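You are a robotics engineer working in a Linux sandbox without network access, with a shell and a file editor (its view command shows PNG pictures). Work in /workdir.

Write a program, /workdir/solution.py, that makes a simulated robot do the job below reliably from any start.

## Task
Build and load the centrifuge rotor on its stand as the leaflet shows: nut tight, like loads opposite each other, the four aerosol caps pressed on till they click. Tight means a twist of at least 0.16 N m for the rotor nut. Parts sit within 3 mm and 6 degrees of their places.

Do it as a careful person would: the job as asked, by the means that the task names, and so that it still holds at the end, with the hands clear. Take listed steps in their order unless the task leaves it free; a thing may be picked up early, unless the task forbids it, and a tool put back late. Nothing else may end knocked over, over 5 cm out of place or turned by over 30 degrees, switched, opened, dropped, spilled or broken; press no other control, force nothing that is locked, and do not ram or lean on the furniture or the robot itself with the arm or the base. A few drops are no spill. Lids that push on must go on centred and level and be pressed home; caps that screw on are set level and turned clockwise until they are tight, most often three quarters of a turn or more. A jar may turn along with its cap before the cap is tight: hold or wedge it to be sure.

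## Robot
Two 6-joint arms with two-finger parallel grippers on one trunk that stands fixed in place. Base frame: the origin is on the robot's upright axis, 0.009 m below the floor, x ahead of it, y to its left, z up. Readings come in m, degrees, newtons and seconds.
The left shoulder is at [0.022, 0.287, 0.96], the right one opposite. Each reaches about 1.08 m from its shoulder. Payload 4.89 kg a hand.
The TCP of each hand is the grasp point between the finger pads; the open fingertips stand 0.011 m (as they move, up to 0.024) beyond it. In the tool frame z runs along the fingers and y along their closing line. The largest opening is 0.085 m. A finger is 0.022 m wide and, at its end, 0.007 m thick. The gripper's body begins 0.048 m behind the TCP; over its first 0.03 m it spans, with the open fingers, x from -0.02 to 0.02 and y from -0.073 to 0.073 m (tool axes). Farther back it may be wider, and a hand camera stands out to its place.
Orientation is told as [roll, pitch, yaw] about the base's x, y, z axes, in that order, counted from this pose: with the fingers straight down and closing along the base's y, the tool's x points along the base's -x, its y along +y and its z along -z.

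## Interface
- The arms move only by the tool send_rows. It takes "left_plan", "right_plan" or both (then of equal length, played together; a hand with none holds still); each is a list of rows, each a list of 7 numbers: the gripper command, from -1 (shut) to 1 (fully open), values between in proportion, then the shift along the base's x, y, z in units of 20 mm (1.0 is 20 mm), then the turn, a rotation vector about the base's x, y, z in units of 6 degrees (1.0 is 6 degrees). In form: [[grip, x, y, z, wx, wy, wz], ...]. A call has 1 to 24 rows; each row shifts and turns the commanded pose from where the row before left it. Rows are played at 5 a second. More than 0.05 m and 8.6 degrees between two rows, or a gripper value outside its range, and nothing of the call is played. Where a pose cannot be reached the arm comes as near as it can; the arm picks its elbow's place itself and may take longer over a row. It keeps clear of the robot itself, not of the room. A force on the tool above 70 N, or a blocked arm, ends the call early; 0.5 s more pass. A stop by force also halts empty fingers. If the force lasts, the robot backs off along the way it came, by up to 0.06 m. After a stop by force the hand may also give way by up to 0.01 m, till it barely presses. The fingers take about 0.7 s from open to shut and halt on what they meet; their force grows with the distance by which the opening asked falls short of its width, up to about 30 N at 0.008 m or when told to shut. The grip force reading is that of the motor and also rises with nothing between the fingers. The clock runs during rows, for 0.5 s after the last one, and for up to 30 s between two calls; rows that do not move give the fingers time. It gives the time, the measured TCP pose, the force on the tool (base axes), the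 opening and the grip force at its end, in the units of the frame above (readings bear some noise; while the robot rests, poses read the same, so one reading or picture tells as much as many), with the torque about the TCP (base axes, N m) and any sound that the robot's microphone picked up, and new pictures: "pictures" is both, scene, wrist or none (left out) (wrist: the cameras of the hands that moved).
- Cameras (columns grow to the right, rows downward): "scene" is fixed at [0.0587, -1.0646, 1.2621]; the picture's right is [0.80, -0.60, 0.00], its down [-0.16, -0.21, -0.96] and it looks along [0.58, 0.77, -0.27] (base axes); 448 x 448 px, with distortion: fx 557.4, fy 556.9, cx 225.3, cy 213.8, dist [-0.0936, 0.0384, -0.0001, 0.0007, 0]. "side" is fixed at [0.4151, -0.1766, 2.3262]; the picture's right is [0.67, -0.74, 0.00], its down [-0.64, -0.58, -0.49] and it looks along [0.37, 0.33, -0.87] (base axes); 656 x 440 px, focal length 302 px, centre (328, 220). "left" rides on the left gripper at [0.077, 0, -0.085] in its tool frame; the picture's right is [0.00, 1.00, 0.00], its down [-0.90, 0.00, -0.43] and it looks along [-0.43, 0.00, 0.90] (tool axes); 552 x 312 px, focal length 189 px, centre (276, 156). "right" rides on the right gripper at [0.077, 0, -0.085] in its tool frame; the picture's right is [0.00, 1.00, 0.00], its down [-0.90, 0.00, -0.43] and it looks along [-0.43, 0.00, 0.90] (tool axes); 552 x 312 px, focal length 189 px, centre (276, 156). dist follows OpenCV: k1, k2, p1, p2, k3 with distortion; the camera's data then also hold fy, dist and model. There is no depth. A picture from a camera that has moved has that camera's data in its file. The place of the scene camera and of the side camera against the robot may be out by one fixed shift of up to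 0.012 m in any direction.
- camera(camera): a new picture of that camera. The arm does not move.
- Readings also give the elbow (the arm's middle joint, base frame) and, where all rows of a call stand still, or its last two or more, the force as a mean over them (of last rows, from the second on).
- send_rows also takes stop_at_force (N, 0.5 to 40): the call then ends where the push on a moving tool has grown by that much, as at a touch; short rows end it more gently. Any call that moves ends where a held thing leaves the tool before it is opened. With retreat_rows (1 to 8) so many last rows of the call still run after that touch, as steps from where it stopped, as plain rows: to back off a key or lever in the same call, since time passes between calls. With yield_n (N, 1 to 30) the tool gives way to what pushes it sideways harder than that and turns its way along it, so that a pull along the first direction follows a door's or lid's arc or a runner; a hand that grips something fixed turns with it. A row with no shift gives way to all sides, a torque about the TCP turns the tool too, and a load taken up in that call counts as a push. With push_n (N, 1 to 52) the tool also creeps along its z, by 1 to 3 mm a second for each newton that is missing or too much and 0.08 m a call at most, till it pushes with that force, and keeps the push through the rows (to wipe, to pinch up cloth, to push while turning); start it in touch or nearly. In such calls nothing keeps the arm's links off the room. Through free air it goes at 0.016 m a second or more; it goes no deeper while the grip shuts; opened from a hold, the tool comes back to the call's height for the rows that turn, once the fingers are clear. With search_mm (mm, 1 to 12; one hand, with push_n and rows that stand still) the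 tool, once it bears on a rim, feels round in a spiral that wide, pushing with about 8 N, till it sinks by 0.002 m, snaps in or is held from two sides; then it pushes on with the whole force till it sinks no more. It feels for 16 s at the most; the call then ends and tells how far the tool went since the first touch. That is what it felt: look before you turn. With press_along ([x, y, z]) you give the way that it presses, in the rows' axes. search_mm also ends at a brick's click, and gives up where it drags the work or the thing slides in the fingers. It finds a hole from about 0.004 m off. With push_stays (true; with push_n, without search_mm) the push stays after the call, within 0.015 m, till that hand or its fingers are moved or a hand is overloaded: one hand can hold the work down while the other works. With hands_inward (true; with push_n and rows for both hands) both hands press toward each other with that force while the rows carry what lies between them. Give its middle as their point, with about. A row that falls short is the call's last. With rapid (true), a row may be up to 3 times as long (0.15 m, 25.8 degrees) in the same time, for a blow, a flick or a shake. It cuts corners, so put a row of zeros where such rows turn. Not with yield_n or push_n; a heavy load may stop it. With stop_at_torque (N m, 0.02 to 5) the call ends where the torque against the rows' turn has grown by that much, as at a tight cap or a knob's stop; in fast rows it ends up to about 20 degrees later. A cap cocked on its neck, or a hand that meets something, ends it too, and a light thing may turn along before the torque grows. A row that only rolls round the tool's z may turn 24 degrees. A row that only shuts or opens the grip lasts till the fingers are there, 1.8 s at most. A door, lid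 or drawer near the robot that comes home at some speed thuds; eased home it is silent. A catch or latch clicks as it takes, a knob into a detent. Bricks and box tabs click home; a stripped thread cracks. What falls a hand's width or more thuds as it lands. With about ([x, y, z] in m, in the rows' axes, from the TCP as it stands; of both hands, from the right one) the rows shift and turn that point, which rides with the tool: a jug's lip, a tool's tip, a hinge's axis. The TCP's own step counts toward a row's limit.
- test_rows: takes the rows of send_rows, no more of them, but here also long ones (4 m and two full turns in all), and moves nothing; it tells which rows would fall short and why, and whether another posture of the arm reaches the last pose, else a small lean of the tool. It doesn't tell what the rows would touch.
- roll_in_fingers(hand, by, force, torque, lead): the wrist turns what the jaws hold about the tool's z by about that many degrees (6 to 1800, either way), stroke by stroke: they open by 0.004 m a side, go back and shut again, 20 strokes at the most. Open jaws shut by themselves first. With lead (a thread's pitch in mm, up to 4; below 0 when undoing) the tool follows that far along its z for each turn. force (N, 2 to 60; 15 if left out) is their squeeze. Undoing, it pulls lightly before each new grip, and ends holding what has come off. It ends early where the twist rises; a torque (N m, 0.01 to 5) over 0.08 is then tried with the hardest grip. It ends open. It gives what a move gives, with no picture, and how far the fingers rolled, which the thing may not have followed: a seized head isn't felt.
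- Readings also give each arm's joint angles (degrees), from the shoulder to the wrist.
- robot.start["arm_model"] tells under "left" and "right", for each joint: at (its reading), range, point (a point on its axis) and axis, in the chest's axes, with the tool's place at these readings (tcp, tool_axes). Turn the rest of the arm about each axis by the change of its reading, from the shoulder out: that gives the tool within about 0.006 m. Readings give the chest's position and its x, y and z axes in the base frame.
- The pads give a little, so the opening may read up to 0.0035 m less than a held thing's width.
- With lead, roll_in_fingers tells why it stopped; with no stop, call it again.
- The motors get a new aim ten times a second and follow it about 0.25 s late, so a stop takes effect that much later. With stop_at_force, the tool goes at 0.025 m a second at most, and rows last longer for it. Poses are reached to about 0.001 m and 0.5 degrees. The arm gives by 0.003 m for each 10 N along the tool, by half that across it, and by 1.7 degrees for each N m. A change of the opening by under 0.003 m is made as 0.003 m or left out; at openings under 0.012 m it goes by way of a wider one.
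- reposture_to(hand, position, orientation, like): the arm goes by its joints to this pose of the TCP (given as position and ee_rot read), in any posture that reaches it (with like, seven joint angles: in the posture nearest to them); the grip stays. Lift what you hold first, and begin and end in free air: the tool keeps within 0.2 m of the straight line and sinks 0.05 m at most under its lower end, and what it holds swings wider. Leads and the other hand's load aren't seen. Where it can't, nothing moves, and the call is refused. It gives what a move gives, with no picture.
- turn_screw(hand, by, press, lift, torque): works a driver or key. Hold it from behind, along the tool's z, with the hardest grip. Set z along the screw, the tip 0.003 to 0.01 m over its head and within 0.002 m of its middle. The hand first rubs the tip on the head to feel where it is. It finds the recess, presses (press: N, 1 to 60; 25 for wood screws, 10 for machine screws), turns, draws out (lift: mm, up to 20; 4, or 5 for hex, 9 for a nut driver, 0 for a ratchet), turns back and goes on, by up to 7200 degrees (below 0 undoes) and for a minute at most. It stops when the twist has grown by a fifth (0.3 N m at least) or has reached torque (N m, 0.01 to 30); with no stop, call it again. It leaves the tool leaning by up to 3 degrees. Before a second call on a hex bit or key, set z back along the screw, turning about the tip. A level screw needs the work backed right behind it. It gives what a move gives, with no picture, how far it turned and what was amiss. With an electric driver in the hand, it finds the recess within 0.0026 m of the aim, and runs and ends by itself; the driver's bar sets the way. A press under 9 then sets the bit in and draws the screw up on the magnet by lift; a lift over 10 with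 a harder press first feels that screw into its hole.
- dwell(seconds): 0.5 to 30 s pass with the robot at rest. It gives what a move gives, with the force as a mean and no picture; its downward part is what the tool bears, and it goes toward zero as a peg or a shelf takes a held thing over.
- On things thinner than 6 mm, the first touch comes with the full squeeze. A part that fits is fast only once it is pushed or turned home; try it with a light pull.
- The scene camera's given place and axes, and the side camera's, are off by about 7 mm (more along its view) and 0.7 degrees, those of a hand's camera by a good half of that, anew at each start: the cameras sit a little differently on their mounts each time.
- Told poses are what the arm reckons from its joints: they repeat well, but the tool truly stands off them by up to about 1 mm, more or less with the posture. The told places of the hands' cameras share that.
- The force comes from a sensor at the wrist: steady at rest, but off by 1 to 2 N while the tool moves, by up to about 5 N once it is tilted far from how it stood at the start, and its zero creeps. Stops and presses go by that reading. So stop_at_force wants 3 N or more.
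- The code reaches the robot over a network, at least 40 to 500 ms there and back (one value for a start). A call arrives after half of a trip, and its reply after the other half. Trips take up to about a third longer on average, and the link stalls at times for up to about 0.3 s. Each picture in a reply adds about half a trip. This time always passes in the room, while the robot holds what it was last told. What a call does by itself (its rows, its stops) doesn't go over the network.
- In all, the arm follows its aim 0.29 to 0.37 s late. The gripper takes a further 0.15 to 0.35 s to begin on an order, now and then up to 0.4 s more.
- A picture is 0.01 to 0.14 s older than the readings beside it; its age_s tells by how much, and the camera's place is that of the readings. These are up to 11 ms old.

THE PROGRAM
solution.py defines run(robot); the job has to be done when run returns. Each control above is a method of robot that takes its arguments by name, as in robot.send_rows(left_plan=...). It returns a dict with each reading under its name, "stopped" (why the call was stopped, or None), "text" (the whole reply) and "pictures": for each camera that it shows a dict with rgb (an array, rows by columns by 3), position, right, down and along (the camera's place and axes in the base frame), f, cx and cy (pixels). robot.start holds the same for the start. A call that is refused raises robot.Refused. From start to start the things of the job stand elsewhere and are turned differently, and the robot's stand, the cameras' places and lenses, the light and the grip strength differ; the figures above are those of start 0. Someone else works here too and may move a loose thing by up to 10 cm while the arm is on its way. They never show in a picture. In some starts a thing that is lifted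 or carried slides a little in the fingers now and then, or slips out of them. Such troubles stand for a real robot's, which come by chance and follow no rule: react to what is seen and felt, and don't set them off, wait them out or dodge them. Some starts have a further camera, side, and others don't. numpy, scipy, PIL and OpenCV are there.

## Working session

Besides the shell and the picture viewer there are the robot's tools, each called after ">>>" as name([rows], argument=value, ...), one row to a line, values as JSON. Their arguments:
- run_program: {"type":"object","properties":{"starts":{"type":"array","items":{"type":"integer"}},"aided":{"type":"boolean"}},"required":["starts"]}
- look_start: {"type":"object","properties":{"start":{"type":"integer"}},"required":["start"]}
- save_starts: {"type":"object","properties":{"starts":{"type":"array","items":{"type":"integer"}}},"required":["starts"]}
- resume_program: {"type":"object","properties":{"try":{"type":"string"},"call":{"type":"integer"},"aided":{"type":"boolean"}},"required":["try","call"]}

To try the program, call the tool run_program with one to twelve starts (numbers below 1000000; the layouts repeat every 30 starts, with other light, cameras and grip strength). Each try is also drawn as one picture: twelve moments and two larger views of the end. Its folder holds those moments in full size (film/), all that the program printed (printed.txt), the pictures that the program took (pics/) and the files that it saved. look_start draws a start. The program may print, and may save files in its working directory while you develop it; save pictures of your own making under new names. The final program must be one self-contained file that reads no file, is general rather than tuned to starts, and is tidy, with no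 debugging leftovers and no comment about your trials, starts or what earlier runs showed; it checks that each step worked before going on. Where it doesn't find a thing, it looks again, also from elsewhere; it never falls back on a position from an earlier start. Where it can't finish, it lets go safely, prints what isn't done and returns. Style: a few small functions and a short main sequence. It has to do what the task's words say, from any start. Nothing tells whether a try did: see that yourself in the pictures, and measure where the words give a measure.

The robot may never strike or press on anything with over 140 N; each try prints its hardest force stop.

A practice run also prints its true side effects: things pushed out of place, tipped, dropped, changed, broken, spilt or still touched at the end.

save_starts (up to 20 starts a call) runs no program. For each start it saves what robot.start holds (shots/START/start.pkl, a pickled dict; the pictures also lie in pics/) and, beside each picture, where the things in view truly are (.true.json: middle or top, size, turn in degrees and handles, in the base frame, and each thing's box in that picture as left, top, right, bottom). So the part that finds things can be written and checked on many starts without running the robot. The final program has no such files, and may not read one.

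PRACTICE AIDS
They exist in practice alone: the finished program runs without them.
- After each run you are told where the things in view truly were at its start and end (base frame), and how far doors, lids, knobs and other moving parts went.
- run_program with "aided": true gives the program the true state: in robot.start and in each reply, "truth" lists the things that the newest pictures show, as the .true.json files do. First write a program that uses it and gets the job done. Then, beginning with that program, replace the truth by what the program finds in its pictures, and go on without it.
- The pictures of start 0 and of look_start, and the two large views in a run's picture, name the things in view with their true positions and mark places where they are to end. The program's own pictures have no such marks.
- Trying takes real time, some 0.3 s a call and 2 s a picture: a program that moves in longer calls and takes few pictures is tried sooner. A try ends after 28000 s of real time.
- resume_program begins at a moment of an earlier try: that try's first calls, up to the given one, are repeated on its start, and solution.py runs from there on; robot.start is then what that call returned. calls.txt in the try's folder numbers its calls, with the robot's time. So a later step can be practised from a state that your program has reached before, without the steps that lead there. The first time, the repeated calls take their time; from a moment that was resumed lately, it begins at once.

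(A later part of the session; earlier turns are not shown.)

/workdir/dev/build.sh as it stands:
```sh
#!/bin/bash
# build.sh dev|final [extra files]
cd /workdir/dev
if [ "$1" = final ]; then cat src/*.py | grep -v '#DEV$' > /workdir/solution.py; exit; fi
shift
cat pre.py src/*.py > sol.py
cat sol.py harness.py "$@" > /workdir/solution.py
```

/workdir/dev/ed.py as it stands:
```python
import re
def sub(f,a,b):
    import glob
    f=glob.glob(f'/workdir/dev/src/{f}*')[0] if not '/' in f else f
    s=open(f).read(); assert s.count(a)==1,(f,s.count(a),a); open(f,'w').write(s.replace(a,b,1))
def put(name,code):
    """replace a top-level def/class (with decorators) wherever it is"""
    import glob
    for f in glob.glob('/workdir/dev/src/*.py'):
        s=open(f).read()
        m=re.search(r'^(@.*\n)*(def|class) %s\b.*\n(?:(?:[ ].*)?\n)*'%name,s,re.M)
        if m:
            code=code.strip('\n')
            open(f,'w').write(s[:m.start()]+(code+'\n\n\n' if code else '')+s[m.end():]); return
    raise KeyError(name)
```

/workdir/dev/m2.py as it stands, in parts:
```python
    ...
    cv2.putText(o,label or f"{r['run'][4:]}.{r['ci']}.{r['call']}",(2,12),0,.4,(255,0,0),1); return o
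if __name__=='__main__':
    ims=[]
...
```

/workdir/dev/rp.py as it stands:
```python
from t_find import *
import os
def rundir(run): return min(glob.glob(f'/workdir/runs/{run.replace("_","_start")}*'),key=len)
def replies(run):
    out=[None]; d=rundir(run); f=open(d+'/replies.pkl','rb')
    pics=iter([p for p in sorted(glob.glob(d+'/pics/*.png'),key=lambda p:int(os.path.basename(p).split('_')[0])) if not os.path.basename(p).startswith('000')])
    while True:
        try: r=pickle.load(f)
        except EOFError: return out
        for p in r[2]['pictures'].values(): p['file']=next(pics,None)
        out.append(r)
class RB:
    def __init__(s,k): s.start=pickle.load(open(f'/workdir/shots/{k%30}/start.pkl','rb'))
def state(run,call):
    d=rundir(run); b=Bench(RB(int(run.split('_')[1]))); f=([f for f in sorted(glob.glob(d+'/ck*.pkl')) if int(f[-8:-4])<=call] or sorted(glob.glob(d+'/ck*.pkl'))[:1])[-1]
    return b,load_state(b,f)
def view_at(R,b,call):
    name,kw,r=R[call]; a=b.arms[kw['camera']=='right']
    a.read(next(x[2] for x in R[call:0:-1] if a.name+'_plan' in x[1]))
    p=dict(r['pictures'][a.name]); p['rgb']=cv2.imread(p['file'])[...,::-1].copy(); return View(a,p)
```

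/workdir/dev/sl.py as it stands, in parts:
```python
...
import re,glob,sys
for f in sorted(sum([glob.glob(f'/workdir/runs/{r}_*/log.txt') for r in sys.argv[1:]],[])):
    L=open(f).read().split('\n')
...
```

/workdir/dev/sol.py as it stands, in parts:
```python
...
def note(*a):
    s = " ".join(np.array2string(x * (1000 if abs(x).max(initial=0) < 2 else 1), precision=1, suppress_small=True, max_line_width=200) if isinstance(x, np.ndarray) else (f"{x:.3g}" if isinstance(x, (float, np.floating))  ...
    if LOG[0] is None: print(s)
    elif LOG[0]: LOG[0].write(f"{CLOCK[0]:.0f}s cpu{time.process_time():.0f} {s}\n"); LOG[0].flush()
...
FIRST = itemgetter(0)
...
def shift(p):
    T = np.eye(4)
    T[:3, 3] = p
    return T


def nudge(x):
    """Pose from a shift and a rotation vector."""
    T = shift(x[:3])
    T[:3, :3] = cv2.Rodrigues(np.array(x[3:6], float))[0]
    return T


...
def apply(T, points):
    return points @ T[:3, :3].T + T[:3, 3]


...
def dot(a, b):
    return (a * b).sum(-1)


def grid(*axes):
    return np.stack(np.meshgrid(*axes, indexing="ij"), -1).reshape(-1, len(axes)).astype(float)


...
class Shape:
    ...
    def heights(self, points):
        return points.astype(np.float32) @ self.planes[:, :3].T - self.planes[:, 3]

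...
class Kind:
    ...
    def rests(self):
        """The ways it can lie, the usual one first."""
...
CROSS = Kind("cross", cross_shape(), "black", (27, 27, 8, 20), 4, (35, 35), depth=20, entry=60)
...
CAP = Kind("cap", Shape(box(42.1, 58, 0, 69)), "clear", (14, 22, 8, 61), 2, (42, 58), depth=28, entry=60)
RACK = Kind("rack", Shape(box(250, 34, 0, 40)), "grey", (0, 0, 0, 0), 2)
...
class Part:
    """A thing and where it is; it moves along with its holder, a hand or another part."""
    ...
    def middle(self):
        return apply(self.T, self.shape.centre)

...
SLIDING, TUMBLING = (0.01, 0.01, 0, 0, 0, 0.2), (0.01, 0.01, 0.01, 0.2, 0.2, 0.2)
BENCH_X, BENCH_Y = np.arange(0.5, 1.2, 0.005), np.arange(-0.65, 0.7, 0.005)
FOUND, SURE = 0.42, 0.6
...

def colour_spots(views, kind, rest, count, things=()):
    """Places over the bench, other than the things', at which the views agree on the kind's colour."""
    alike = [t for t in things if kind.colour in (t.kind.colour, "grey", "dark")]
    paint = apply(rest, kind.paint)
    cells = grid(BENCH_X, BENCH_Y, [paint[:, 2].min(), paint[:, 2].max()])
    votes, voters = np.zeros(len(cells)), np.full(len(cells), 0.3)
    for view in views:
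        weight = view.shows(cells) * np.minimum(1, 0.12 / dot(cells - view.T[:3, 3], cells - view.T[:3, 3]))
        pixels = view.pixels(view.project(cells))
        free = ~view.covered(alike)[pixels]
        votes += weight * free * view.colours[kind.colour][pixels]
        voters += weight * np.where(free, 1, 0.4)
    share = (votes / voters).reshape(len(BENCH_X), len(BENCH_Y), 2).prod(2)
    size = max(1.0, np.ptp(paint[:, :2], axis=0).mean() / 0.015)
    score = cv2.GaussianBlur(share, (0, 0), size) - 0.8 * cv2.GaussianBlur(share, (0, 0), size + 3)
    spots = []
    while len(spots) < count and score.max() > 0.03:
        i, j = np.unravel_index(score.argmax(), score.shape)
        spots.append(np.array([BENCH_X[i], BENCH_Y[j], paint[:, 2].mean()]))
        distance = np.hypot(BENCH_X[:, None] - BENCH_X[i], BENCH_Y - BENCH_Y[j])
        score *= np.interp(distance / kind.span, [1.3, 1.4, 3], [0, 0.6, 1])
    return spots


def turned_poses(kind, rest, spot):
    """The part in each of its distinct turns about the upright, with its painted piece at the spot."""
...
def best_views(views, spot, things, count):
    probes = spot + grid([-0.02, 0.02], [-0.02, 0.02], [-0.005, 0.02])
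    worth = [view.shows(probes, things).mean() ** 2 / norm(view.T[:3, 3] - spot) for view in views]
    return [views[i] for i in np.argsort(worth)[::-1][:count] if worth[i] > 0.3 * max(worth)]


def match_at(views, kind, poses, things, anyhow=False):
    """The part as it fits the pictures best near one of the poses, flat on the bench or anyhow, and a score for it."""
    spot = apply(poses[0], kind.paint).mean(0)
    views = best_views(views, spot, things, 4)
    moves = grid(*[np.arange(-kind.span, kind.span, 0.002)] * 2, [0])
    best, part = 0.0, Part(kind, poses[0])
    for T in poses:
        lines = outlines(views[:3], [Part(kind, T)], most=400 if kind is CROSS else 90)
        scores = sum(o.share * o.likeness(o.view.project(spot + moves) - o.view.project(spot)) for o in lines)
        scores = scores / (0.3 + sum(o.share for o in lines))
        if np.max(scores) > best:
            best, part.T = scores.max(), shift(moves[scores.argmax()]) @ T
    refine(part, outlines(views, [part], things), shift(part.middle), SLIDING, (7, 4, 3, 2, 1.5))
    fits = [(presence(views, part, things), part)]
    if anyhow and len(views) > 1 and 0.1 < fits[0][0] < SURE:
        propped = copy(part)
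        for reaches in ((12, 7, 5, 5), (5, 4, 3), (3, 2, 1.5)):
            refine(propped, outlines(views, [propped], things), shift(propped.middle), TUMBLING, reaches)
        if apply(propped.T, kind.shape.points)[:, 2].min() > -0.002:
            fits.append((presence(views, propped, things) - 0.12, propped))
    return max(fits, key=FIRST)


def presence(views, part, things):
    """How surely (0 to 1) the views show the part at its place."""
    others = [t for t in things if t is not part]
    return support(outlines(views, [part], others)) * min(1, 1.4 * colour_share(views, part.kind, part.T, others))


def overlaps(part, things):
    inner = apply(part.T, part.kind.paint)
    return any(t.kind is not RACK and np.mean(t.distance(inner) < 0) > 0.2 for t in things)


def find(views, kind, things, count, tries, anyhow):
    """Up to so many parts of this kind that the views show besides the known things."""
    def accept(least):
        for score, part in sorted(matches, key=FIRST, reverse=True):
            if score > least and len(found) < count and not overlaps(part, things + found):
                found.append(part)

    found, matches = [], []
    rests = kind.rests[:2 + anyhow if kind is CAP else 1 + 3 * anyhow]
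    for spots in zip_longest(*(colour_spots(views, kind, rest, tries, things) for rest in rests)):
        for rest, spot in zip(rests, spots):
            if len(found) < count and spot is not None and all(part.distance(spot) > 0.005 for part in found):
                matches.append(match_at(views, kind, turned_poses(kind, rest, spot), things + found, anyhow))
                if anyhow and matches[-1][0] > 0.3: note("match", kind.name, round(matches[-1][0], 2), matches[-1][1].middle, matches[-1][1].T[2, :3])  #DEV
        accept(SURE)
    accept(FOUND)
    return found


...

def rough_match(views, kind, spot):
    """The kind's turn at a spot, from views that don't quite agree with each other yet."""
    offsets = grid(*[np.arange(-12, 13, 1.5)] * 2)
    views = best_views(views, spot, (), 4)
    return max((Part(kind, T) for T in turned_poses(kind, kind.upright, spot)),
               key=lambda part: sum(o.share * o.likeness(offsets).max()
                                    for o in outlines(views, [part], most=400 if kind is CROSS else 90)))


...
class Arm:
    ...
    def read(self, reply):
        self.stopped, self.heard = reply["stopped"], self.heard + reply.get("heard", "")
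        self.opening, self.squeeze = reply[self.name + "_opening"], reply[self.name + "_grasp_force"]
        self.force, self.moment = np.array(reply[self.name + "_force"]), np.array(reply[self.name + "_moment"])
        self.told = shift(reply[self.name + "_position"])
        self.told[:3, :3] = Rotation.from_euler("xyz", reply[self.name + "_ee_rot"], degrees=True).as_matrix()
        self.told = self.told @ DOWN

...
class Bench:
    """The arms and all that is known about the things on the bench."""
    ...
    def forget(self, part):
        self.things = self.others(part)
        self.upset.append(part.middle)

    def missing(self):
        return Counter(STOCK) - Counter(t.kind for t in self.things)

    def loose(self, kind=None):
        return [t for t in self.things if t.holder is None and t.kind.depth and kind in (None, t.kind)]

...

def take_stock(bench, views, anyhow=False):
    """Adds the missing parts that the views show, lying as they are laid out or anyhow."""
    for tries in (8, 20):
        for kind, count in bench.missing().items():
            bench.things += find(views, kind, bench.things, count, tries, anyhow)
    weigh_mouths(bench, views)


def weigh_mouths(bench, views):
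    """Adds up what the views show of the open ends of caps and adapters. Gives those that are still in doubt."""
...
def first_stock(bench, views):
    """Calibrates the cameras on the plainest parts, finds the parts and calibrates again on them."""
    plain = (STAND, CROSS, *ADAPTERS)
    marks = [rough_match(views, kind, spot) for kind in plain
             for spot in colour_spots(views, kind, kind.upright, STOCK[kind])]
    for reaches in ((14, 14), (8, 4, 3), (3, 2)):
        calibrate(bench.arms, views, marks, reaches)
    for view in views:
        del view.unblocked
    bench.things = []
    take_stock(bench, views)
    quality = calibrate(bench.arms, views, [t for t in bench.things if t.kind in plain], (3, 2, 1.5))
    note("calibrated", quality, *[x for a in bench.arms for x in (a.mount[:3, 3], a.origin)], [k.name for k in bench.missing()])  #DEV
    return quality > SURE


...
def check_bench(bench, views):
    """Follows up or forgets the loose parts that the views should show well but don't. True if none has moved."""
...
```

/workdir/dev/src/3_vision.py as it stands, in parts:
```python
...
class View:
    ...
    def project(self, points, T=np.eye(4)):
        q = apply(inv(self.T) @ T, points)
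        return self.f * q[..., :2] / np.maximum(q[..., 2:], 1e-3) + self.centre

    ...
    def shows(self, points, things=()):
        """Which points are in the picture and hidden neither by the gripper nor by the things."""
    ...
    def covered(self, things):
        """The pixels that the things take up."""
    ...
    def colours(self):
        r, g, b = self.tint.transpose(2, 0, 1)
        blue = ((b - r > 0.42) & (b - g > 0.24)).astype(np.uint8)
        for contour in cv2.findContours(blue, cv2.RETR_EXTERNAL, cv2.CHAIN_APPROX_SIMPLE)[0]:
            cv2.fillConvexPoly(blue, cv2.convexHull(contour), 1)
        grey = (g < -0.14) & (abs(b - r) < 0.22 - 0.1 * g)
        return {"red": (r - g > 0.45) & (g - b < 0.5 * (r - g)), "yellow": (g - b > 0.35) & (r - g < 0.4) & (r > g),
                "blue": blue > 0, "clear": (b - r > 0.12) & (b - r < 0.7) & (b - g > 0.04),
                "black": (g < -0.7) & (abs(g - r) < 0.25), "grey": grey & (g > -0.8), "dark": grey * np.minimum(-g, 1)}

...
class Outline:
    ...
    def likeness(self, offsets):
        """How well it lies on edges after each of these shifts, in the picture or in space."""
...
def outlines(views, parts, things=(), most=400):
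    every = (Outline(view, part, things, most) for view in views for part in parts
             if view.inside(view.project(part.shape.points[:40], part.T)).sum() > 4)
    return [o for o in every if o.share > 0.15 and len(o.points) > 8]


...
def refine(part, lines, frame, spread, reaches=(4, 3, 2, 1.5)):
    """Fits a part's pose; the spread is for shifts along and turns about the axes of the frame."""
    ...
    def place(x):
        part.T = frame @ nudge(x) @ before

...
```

```bash
cd /workdir/dev; cat > e4.py <<'E'
from ed import *
put('colour_spots','''
def colour_spots(views, kind, rest, count, things=(), heights=(0,)):
    """Places over the bench, other than the things', at which the views agree on the kind's colour."""
    alike = [t for t in things if kind.colour in (t.kind.colour, "grey", "dark")]
    paint = apply(rest, kind.paint)
    cells = grid(BENCH_X, BENCH_Y, np.add.outer(heights, [paint[:, 2].min(), paint[:, 2].max()]).ravel())
    votes, voters = np.zeros(len(cells)), np.full(len(cells), 0.3)
    for view in views:
        weight = view.shows(cells) * np.minimum(1, 0.12 / dot(cells - view.T[:3, 3], cells - view.T[:3, 3]))
        pixels = view.pixels(view.project(cells))
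        free = ~view.covered(alike)[pixels]
        votes += weight * free * view.colours[kind.colour][pixels]
        voters += weight * np.where(free, 1, 0.4)
    share = (votes / voters).reshape(len(BENCH_X), len(BENCH_Y), -1, 2).prod(3)
    size = max(1.0, np.ptp(paint[:, :2], axis=0).mean() / 0.015)
    score = np.atleast_3d(cv2.GaussianBlur(share, (0, 0), size) - 0.8 * cv2.GaussianBlur(share, (0, 0), size + 3))
    spots = []
    while len(spots) < count and score.max() > 0.03:
        i, j, k = np.unravel_index(score.argmax(), score.shape)
        spots.append(np.array([BENCH_X[i], BENCH_Y[j], paint[:, 2].mean() + heights[k]]))
        distance = np.hypot(BENCH_X[:, None] - BENCH_X[i], BENCH_Y - BENCH_Y[j])
        score *= np.interp(distance / kind.span, [1.3, 1.4, 3], [0, 0.6, 1])[..., None]
    return spots
''')
put('match_at','''
def match_at(views, kind, poses, things):
    """The part as it fits the pictures best when slid a little from one of the poses, and a score for it."""
    spot = apply(poses[0], kind.paint).mean(0)
    views = best_views(views, spot, things, 4)
    moves = grid(*[np.arange(-kind.span, kind.span, 0.002)] * 2, [0])
    best, part = 0.0, Part(kind, poses[0])
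    for T in poses:
        lines = outlines(views[:3], [Part(kind, T)], most=400 if kind is CROSS else 90)
        scores = sum(o.share * o.likeness(o.view.project(spot + moves) - o.view.project(spot)) for o in lines)
        scores = scores / (0.3 + sum(o.share for o in lines))
        if np.max(scores) > best:
            best, part.T = scores.max(), shift(moves[scores.argmax()]) @ T
    refine(part, outlines(views, [part], things), shift(part.middle), SLIDING, (7, 4, 3, 2, 1.5))
    return presence(views, part, things), part


def rough_matches(views, kind, poses):
    """Parts in the poses, the likeliest first, by views that needn't quite agree on their place."""
    offsets = grid(*[np.arange(-12, 13, 1.5)] * 2)
    views = best_views(views, apply(poses[0], kind.paint).mean(0), (), 4)
    return sorted((Part(kind, T) for T in poses), key=lambda part: -sum(
        o.share * o.likeness(offsets).max() for o in outlines(views, [part], most=400 if kind is CROSS else 90)))


def match_tumbled(views, kind, spot, things):
    """As match_at, for a part that may lean on or lie on top of other things."""
    turns = Rotation.random(2000, 0).as_rotvec()
    poses = [nudge([*spot, *spin]) @ shift(-kind.paint.mean(0)) for spin in turns]
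    views, parts = best_views(views, spot, things, 4), rough_matches(views, kind, poses)
    for count, reaches in ((40, (14, 6, 5, 4)), (15, (5, 4, 3)), (5, (3, 2, 1.5))):
        for part in parts[:count]:
            refine(part, outlines(views, [part], things), shift(part.middle), TUMBLING, reaches)
        parts = sorted(parts[:count], key=lambda part: -presence(views, part, things))
    above_bench = apply(parts[0].T, kind.shape.points)[:, 2].min() > -0.003
    return presence(views, parts[0], things) * above_bench, parts[0]
''')
put('rough_match','')
sub('7_','marks = [rough_match(views, kind, spot) for kind in plain','marks = [rough_matches(views, kind, turned_poses(kind, kind.upright, spot))[0] for kind in plain')
sub('4_','things + found, anyhow))','things + found))')
E
python e4.py; ./build.sh dev; cat > m8.py <<'E'
from rp import *
import re
def after(run,t):
    """state at the first recover checkpoint at/after time t and the next camera views"""
    log=open(rundir(run)+'/log.txt').read(); R=replies(run)
    c=[int(c) for s,c in re.findall(r'^(\d+)s.*checkpoint call (\d+) recover',log,re.M) if int(s)>=t][0]
    b,seats=state(run,c); cs=[k for k in range(c+1,len(R)) if R[k][0]=='camera']
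    return b,seats,R,cs
if __name__=='__main__':
  ims=[]
  for run,t in [a.split(':') for a in sys.argv[1:]]:
    b,seats,R,cs=after(run,int(t)); held=[t for t in b.things if t.holder in b.arms][0]; b.forget(held); kind=held.kind
    views=[view_at(R,b,c) for c in cs[:3]]
    t0=time.time(); spots=colour_spots(views,kind,kind.rests[min(1,len(kind.rests)-1)],3,b.things,np.arange(0,0.11,0.012)); print(run,kind.name,time.time()-t0)
    for spot in spots:
        t0=time.time(); s,p=match_tumbled(views,kind,spot,b.things); note('  ',spot,float(s),p.middle,p.T[2,:3],time.time()-t0)
E
python m8.py 012_42:456 012_43:536 012_44:462 012_45:861 012_63:360 012_63:612
```

```text
012_42 bucket 0.4268529415130615
   [1065.   50.   44.] 0.518 [1068.9   47.1   47.2] [ -55.9  727.6 -683.7] 6.03
   [1105.   30.   20.] 0 [1086.6   35.4   27.3] [ -17.2 -600.8 -799.2] 5.65
   [1060.  435.  104.] 0.446 [1042.6  413.   115.6] [ 620.   436.5 -652. ] 3.61
012_43 red adapter 0.4080491065979004
   [970.  105.   14.4] 0.835 [968.7 105.3  15.2] [-998.1    3.2  -61. ] 6.2
   [940.  110.   38.4] 0.835 [968.7 105.3  15.2] [998.1  -3.2 -61. ] 5.87
   [1000.   105.    14.4] 0.836 [968.7 105.3  15.2] [998.1  -3.1 -61.1] 6.2
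012_44 bucket 0.440291166305542
   [1080.  290.   56.] 0.638 [1074.7  291.2   35.7] [   1.5    7.8 1000. ] 6.46
   [1195.  550.  116.] 0.644 [1213.8  551.8  116.1] [838.7 544.6  -2.2] 2.35
   [1110.   45.   20.] 0 [1116.6   41.9   14.9] [-830.4   80.3 -551.3] 6.69
012_45 cap 0.37354373931884766
   [860.  285.   45.1] 0.849 [860.6 284.4  29.8] [  -8.8 -999.9   -5.9] 5.78
   [890.  275.   21.1] 0.848 [860.6 284.4  29.8] [  8.6 999.9  -5.9] 5.67
   [835.  300.   57.1] 0 [846.6 288.4  24.1] [ -22.3  147.4 -988.8] 5.92
012_63 bucket 0.3787970542907715
   [915. 525.  56.] 0.766 [910.  519.4  36.7] [  -1.6    1.8 1000. ] 5.58
   [1090.  695.  104.] 0.65 [1110.3  676.9  109.5] [-704.7  709.4   15.5] 2.03
   [1110.  320.   32.] 0.522 [1077.2  329.7   66.1] [ -46.3 -713.4 -699.2] 3.76
012_63 yellow tube 0.3531200885772705
   [900.   85.   20.2] 0.786 [885.7  65.5   6.2] [351.6 935.8  26.5] 4.65
   [880.  210.  116.2] 0.609 [904.5 227.   93.8] [482.3 590.4 647.1] 3.29
   [1155.   375.   116.2] 0.867 [1183.6  399.5  102. ] [ 868.6 -329.9  369.7] 1.66
```

```bash
cd /workdir/dev; cat > e5.py <<'E'
from ed import *
sub('3_','''        grey = (g < -0.14) & (abs(b - r) < 0.22 - 0.1 * g)
''','''        neutral = abs(b - r) < 0.22 - 0.1 * g
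        glinting = cv2.morphologyEx(g, cv2.MORPH_GRADIENT, np.ones((9, 9))) > 0.3
''')
sub('3_','''"grey": grey & (g > -0.8), "dark": grey * np.minimum(-g, 1)}''','''"grey": neutral & (g < -0.14) & (g > -0.8),
                "metal": neutral * np.maximum(np.minimum(-g, 1) * (g < -0.14), 0.4 * glinting)}''')
sub('2_','"dark"','"metal"'); sub('4_','"dark"','"metal"')
sub('4_','np.arange(0.5, 1.2, 0.005)','np.arange(0.5, 1.18, 0.005)')
put('overlaps','''
def credibility(views, part):
    """From 0 to 1: how well the views see a place; clutter looks like anything from afar or from one side."""
    weights = sorted(o.weight for o in outlines(views, [part]))
    return min(1, 0.5 + sum(weights[-4:-1]) / 30)
''')
put('find','')
put('take_stock','''
def find(bench, views, kind, tries, anyhow):
    """Adds the missing parts of this kind that the views show."""
    def accept(least):
        for score, part in sorted(matches, key=FIRST, reverse=True):
            if score > least and kind in bench.missing() and bench.has_room_for(part):
                if not anyhow or score * credibility(views, part) > least:
                    bench.things.append(part)
                    found.append(part)
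                    if anyhow: note("found", kind.name, float(score), float(credibility(views, part)), part.middle, part.T[2, :3])  #DEV

    def worth_trying(spot):
        return spot is not None and kind in bench.missing() and all(part.distance(spot) > 0.005 for part in found)

    found, matches = [], []
    rests = kind.rests[:2 + anyhow if kind is CAP else 1 + 3 * anyhow]
    for spots in zip_longest(*(colour_spots(views, kind, rest, tries, bench.things) for rest in rests)):
        matches += [match_at(views, kind, turned_poses(kind, rest, spot), bench.things)
                    for rest, spot in zip(rests, spots) if worth_trying(spot)]
        accept(SURE)
    if anyhow and kind in bench.missing() and kind.depth:
        for spot in colour_spots(views, kind, rests[:2][-1], 4, bench.things, np.arange(0, 0.11, 0.012)):
            if worth_trying(spot):
                matches.append(match_tumbled(views, kind, spot, bench.things))
                note("tumbled", kind.name, spot, float(matches[-1][0]), matches[-1][1].middle)  #DEV
                accept(SURE)
    accept(FOUND + 0.06 * anyhow)


def take_stock(bench, views, anyhow=False):
    """Adds the missing parts that the views show, lying as they are laid out or anyhow."""
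    for tries in (12,) if anyhow else (8, 20):
        for kind in bench.missing():
            find(bench, views, kind, tries, anyhow)
    weigh_mouths(bench, views)
''')
sub('7_','''    def loose(self, kind=None):''','''    def has_room_for(self, part):
        """Whether a part could be there: near where the parts were laid out, and not inside another."""
        inner = apply(part.T, part.kind.paint)
        near = self.area is None or cv2.pointPolygonTest(self.area, part.middle[:2], True) > -0.12
        return near and all(t.kind is RACK or np.mean(t.distance(inner) < 0) < 0.2 for t in self.things)

    def loose(self, kind=None):''')
E
python e5.py; ./build.sh dev; cat > m9.py <<'E'
from m8 import *
for run,t in [a.split(':') for a in sys.argv[1:]]:
    b,seats,R,cs=after(run,int(t)); held=[t for t in b.things if t.holder in b.arms]
    if held: b.forget(held[0])
    views=[view_at(R,b,c) for c in cs[:3]]
    t0=time.time(); check_bench(b,views); take_stock(b,views,True); print(run,round(time.time()-t0),[k.name for k in b.missing()])
E
cat > sv.py <<'E'
# redo recorded surveys and compare with the recorded result
from rp import *
sol.note=lambda *a:None
for run in sys.argv[1:]:
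    R=replies(run); ref,_=state(run,0); b=Bench(RB(int(run.split('_')[1])))
    views=[view_at(R,b,c) for c in [c for c in range(1,60) if R[c][0]=='camera'][:14]]
    t0=time.time(); ok=first_stock(b,views)
    d=[(min(norm(p.middle-q.middle) for q in ref.things if q.kind is p.kind),p) for p in b.things]
    print(run,ok,round(time.time()-t0),[k.name for k in b.missing()],[(p.kind.name,(p.middle*1000).round().tolist()) for e,p in d if e>0.003],end='; ',flush=True)
E
python m9.py 012_42:456 012_43:536 012_44:462 012_45:861 012_63:360 012_63:612 > o1 & python sv.py $(ls ../runs | grep '^01[12]' | sed 's/start//'); wait; echo; cat o1
```

```text
011_30 True 6 [] []; 011_31 True 6 [] []; 011_32 True 7 [] []; 011_33 True 7 ['bucket'] []; 011_34 True 6 [] []; 011_36 True 5 [] []; 011_38 True 6 [] []; 011_39 True 6 [] []; 012_35 True 6 [] []; 012_37 True 5 [] []; 012_40 True 6 [] []; 012_41 True 7 [] []; 012_42 True 6 [] []; 012_43 True 6 [] []; 012_44 True 6 [] []; 012_45 True 7 [] []; 012_46 True 6 [] []; 012_49 True 6 [] []; 012_59 True 6 [] []; 012_63 True 8 ['bucket'] []; 
[1] doubt cap 0.386 0.775 [782.7 197.8  21.1] [780.4 197.8  21.1]
tumbled bucket [1065.   50.   44.] 0.518 [1068.9   47.1   47.2]
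tumbled bucket [1020.   70.   80.] 0.516 [1037.8   58.    67.3]
tumbled bucket [1040.  415.  116.] 0.457 [1035.   405.9  123.8]
tumbled bucket [1105.   30.   20.] 0 [1086.6   35.4   27.3]
012_42 21 ['bucket']
found red adapter 0.773 1 [970.  105.2  14.4] [-1000.     0.     0.]
mouth red adapter [970.  105.2  14.4] -0.414
012_43 1 []
found bucket 0.671 1 [1073.8  291.3   37. ] [   0.    0. 1000.]
012_44 1 []
found cap 0.834 1 [860.7 284.2  29. ] [   0. 1000.    0.]
mouth cap [860.7 284.2  29. ] 0
012_45 0 []
found bucket 0.766 1 [910.  519.3  37. ] [   0.    0. 1000.]
012_63 1 []
found yellow tube 0.723 1 [884.8  65.9   7.6] [-999.8    0.    17.5]
012_63 0 []
```

```bash
cd /workdir/dev && ls && wc -l src/* && cat build.sh && cat src/0_* src/1_* src/2_*
```

```text
base.py
bench1.pkl
bench24.pkl
bench3.pkl
bench6.pkl
bench8.pkl
bench9.pkl
build.sh
cal1.py
calR.npy
caps.pkl
d1.py
e1.py
e2.py
e3.py
e4.py
e5.py
ed.py
ex1.py
ex2.py
ex3.py
ex4.py
ex5.py
g1.py
g2.py
g3.py
geo.py
harness.py
l.sh
lv.py
m1.py
m2.py
m3.py
m4.py
m5.py
m6.py
m7.py
m8.py
m9.py
o1
o2
pre.py
rp.py
s.py
show.py
sl.py
sol.py
src
src_v1
src_v2
st.py
summ.py
sv.py
t10.py
t11.py
t2.py
t3.py
t4.py
t5.py
t6.py
t7.py
t8.py
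t9.py
t_dry.py
t_find.py
t_plan.py
v.py
vis.py
z.py
z2.py
  142 src/1_geometry.py
  119 src/2_parts.py
  213 src/3_vision.py
  147 src/4_find.py
  135 src/5_arm.py
  211 src/6_plan.py
  225 src/7_bench.py
  354 src/8_handle.py
  113 src/9_job.py
 1659 total
#!/bin/bash
# build.sh dev|final [extra files]
cd /workdir/dev
if [ "$1" = final ]; then cat src/*.py | grep -v '#DEV$' > /workdir/solution.py; exit; fi
shift
cat pre.py src/*.py > sol.py
cat sol.py harness.py "$@" > /workdir/solution.py
"""Builds and loads a swing-out centrifuge rotor.

The hand cameras find each part by fitting its edge model to their pictures. A small planner picks
hand, grasp and path, and sets a part down in between where one grasp won't do. Places are 4 x 4
poses in the bench frame: the base frame, raised so that the bench top is at z = 0.
"""
from collections import Counter, namedtuple
from contextlib import suppress
from copy import copy
from functools import cached_property, lru_cache
from itertools import chain, product, zip_longest
from operator import itemgetter

import cv2
import numpy as np
from numpy.linalg import inv, norm
from scipy.spatial.transform import Rotation

X, Y, Z = np.eye(3)
MM = 0.001
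FIRST = itemgetter(0)


# ---------------------------------------------------------------- geometry

def shift(p):
    T = np.eye(4)
    T[:3, 3] = p
    return T


def nudge(x):
    """Pose from a shift and a rotation vector."""
    T = shift(x[:3])
    T[:3, :3] = cv2.Rodrigues(np.array(x[3:6], float))[0]
    return T


def turn(axis, degrees):
    return nudge([0, 0, 0, *(axis * np.radians(degrees))])


def gap(A, B):
    """Shift and rotation vector (degrees) that take pose A to pose B."""
    return B[:3, 3] - A[:3, 3], Rotation.from_matrix(B[:3, :3] @ A[:3, :3].T).as_rotvec(degrees=True)


def apply(T, points):
    return points @ T[:3, :3].T + T[:3, 3]


def apply_each(poses, points):
    return points @ poses[:, :3, :3].transpose(0, 2, 1) + poses[:, None, :3, 3]


def unit(v):
    return v / (norm(v, axis=-1, keepdims=True) + 1e-12)


def dot(a, b):
    return (a * b).sum(-1)


def grid(*axes):
    return np.stack(np.meshgrid(*axes, indexing="ij"), -1).reshape(-1, len(axes)).astype(float)


class Prism:
    """Convex prism (given in mm) as edge samples and bounding planes; without a top, a drawn line."""

    def __init__(self, outline, foot, top=None, at=np.eye(4)):
        a = np.c_[outline, np.zeros(len(outline))] * MM
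        b, up = np.roll(a, -1, 0), np.tile(Z, (len(a), 1))
        side, low = unit(np.cross(b - a, Z)), foot * MM * Z
        self.solid = top is not None
        edges = [(a + low, b + low, up, up, True)]
        if self.solid:
            high = top * MM * Z
            edges = [(a + low, b + low, side, -up, True), (a + high, b + high, side, up, True),
                     (a + low, a + high, side, np.roll(side, 1, 0), len(a) < 9)]
            normals = np.r_[side, [Z, -Z]] @ at[:3, :3].T
            self.planes = np.c_[normals, np.r_[dot(side, a), high[2], -low[2]] + normals @ at[:3, 3]]
        rows = [(p + t * (q - p), unit(q - p), m, n, np.full(3, sharp))
                for *ends, sharp in edges for p, q, m, n in zip(*ends)
                for t in np.linspace(0, 1, 2 * int(norm(q - p) / 0.002 + 1) + 1)[1::2]]
        self.samples = np.array(rows)
        self.samples[:, :4] = self.samples[:, :4] @ at[:3, :3].T
        self.samples[:, 0] += at[:3, 3]


def box(size_x, size_y, foot, top=None, x=0.0, y=0.0, **kw):
    corners = np.array([[-1, -1], [1, -1], [1, 1], [-1, 1]])
    return Prism(corners * [size_x / 2, size_y / 2] + [x, y], foot, top, **kw)


def disc(diameter, foot, top=None, y=0.0, **kw):
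    n = 4 * round(3 + diameter / 12)
    t = np.arange(n) * 2 * np.pi / n
    radius = diameter / 2 / np.cos(np.pi / n) ** 0.7
    return Prism(radius * np.c_[np.cos(t), np.sin(t)] + [0, y], foot, top, **kw)


class Shape:
    """Union of prisms."""

    def __init__(self, *prisms):
        planes = [p.planes for p in prisms if p.solid]
        self.planes = np.concatenate(planes).astype(np.float32)
        self.firsts = np.cumsum([0] + [len(p) for p in planes[:-1]])
        samples = np.random.default_rng(0).permutation(np.concatenate([p.samples for p in prisms]))
        p, _, m, n, sharp = samples.transpose(1, 0, 2)
        filled = sum(self.distance(p + 2e-4 * d) < -1e-5 for d in (m + n, m - n, n - m))
        real = np.where(sharp[:, 0] > 0, filled % 2 == 0, filled == 0)
        self.points, self.tangents, self.face_a, self.face_b, sharp = samples[real].transpose(1, 0, 2)
        self.sharp = sharp[:, 0] > 0
        self.centre = (p.min(0) + p.max(0)) / 2
        self.radius = norm(p - self.centre, axis=1).max()

    def heights(self, points):
        return points.astype(np.float32) @ self.planes[:, :3].T - self.planes[:, 3]

    def distance(self, points):
        return np.maximum.reduceat(self.heights(points), self.firsts, -1).min(-1)

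    def hides(self, points, eye):
        """For each point, whether the shape lies between it and the eye."""
        ray = unit(points - eye)
        hidden = norm(self.centre - eye - ray * (ray @ (self.centre - eye))[:, None], axis=1) < self.radius
        if hidden.any():
            a, b = self.heights(points[hidden]) + 2e-4, self.heights(eye) + 2e-4
            t = a / np.where(a == b, 1e-9, a - b)
            enter = np.maximum.reduceat(np.where(a >= b, t, 0), self.firsts, 1)
            leave = np.minimum.reduceat(np.where(a < b, t, 1), self.firsts, 1)
            hidden[hidden] = (enter < leave).any(1)
        return hidden

    def facing(self, eye):
        """Indices of the samples on edges and outlines that are turned to the eye."""
        a, b = dot(eye - self.points, self.face_a) > 0, dot(eye - self.points, self.face_b) > 0
        return np.flatnonzero(np.where(self.sharp, a | b, a ^ b))


# ---------------------------------------------------------------- the parts

class Kind:
    """A sort of part. Its frame has z up through its middle, with the origin at its foot.

    folds: order of its symmetry about z (0: round); paint: half widths and height range (mm) of the
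    piece that has its colour; widths: across x and y where it is gripped; depth: how far below its
    top the fingers reach; entry: how far above its seat it first meets the rotor; short: how far
    above its seat the fingers have to let it go.
    """

    def __init__(self, name, shape, colour, paint, folds, widths=(), depth=0, entry=0, short=0, foot=0):
        self.name, self.shape, self.colour, self.folds = name, shape, colour, folds
        self.widths, self.depth, self.entry, self.short = np.array(widths) * MM, depth * MM, entry * MM, short * MM
        self.height = 2 * shape.centre[2]
        x, y, low, high = np.array(paint) * MM
        self.paint = grid([-x, 0, x], [-y, 0, y], [low, (low + high) / 2, high])
        self.span = 0.007 + 0.6 * y
        self.upright = shift(foot * MM * Z)

    def resting(self, R):
        """The pose in which it lies on the bench when turned by R, its middle over the origin."""
        middle = apply(R, self.shape.centre)
        return shift([-middle[0], -middle[1], -apply(R, self.shape.points)[:, 2].min()]) @ R

    @cached_property
    def rests(self):
        """The ways it can lie, the usual one first."""
        if self in (STAND, CROSS):
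            return [self.upright]
        if self in TUBES:
            return [self.upright, self.resting(turn(Y, 89))]
        a, b = (87, 79) if self is BUCKET else (90, 90)
        flat, edge, over = (self.resting(R) for R in (turn(Y, a), turn(X, b), turn(Y, 180)))
        return [self.upright, flat, over] if self is NUT else [self.upright, flat, edge, over]


def cross_shape():
    outlines = ([(34.7, 0), (67.5, 0), (67.5, 18.4), (64.7, 22), (34.7, 22)],
                [(67.5, 0), (76.6, 0), (76.6, 11), (67.5, 11)],
                [(76.6, 0), (87.8, 0), (87.8, 22), (79.4, 22), (76.6, 18.4)])
    prongs = [Prism(outline, -3.7, 3.7, at=turn(Z, angle) @ shift(side * MM * Y) @ turn(X, 90))
              for angle, side, outline in product((0, 90, 180, 270), (-31, 31), outlines)]
    return Shape(disc(33.7, 22, 46), disc(8.2, 46), box(69.4, 69.4, 0, 22), *prongs)


def adapter_kind(colour, bore, places):
    shape = Shape(box(28.7, 44.7, 2.7, 83), box(22, 38, 0, 2.7), *(disc(bore, 83, y=y) for y in places))
    return Kind(colour + " adapter", shape, colour, (11, 19, 8, 80), 2, (28.7, 44.7), depth=18, entry=69, short=7.5)


def tube_kind(colour, body, head, neck, length, entry):
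    shape = Shape(disc(head, neck, length), disc(body, body / 3, neck), disc(body / 2, 0, body / 3))
    paint = (head / 4, head / 4, neck + 4, length - 3)
    return Kind(colour + " tube", shape, colour, paint, 0, (head, head), depth=20, entry=entry, foot=4)


PIVOT = shift(52.3 * MM * Z)
SPINDLE = box(14, 14, 50, 63.2), disc(7.8, 63.2, 109.5)
DRIVE = Kind("drive", Shape(*SPINDLE), "grey", (0, 0, 0, 0), 4)
STAND = Kind("stand", Shape(disc(214.7, 0, 11), disc(200, 11, 13.4), disc(34, 13.4, 50), *SPINDLE),
             "grey", (62, 62, 11, 13), 4)
CROSS = Kind("cross", cross_shape(), "black", (27, 27, 8, 20), 4, (35, 35), depth=20, entry=60)
NUT = Kind("nut", Shape(disc(20, 0, 4), disc(32.5, 4, 20), disc(21.7, 20), disc(8, 20)), "blue", (9, 9, 6, 18), 0,
           (33, 33), depth=16, entry=6)
BUCKET = Kind("bucket", Shape(box(35.3, 51.2, 0, 74), box(30.5, 46.8, 74), box(41.6, 58, 62.5, 66.4),
                              disc(8, -34.8, 34.8, at=PIVOT @ turn(X, 90))),
              "metal", (13, 20, 20, 72), 2, (41.6, 58), depth=16, entry=58, short=2.5)
YELLOW_ADAPTER, RED_ADAPTER = ADAPTERS = adapter_kind("yellow", 13.9, (-11.5, 11.5)), adapter_kind("red", 17, (0,))
YELLOW_TUBE, RED_TUBE = TUBES = (tube_kind("yellow", 13.3, 15.9, 65.5, 84, 52),
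                                 tube_kind("red", 16.4, 19.3, 89.4, 109, 70))
CAP = Kind("cap", Shape(box(42.1, 58, 0, 69)), "clear", (14, 22, 8, 61), 2, (42, 58), depth=28, entry=60)
RACK = Kind("rack", Shape(box(250, 34, 0, 40)), "grey", (0, 0, 0, 0), 2)
STOCK = {STAND: 1, CROSS: 1, YELLOW_ADAPTER: 2, RED_ADAPTER: 2, RED_TUBE: 2, YELLOW_TUBE: 4, NUT: 1, BUCKET: 4, CAP: 4}


class Part:
    """A thing and where it is; it moves along with its holder, a hand or another part."""

    def __init__(self, kind, T, holder=None):
        self.kind, self.shape, self.holder = kind, kind.shape, holder
        self.T = self.picked_at = T
        self.fast, self.mouth_seen = False, 0

    @property
    def T(self):
        return self.holder.T @ self.local if self.holder else self.local

    @T.setter
    def T(self, T):
        self.local = inv(self.holder.T) @ T if self.holder else T

    @property
    def middle(self):
        return apply(self.T, self.shape.centre)

    def distance(self, points):
        return self.shape.distance(apply(inv(self.T), points))

    def pass_to(self, holder):
        T, self.holder = self.T, holder
        self.T = T


def fingertip(opening):
    """How far beyond the TCP the fingers end."""
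    return -0.031 + 0.055 * np.sqrt(1 - ((opening / 2 - 0.0052) / 0.057) ** 2)


@lru_cache(None)
def gripper_shape(opening_mm):
    """What of the gripper may block its camera's view, in the tool frame."""
    tip, half = fingertip(opening_mm * MM) / MM, opening_mm / 2
    finger = [(half, tip - 45), (half + 20, tip - 45), (half + 16, tip - 14), (half + 9, tip + 1), (half, tip + 1)]
    links = [(10, -100), (60, -100), (half + 32, tip - 46), (half + 4, tip - 44), (10, -62)]
    return Shape(box(42, 80, -140, -47), *(Prism(outline, -width, width, at=turn(Z, side) @ turn(X, 90))
                                           for outline, width in ((finger, 12), (links, 20)) for side in (90, -90)))

cat: 'src/0_*': No such file or directory
```

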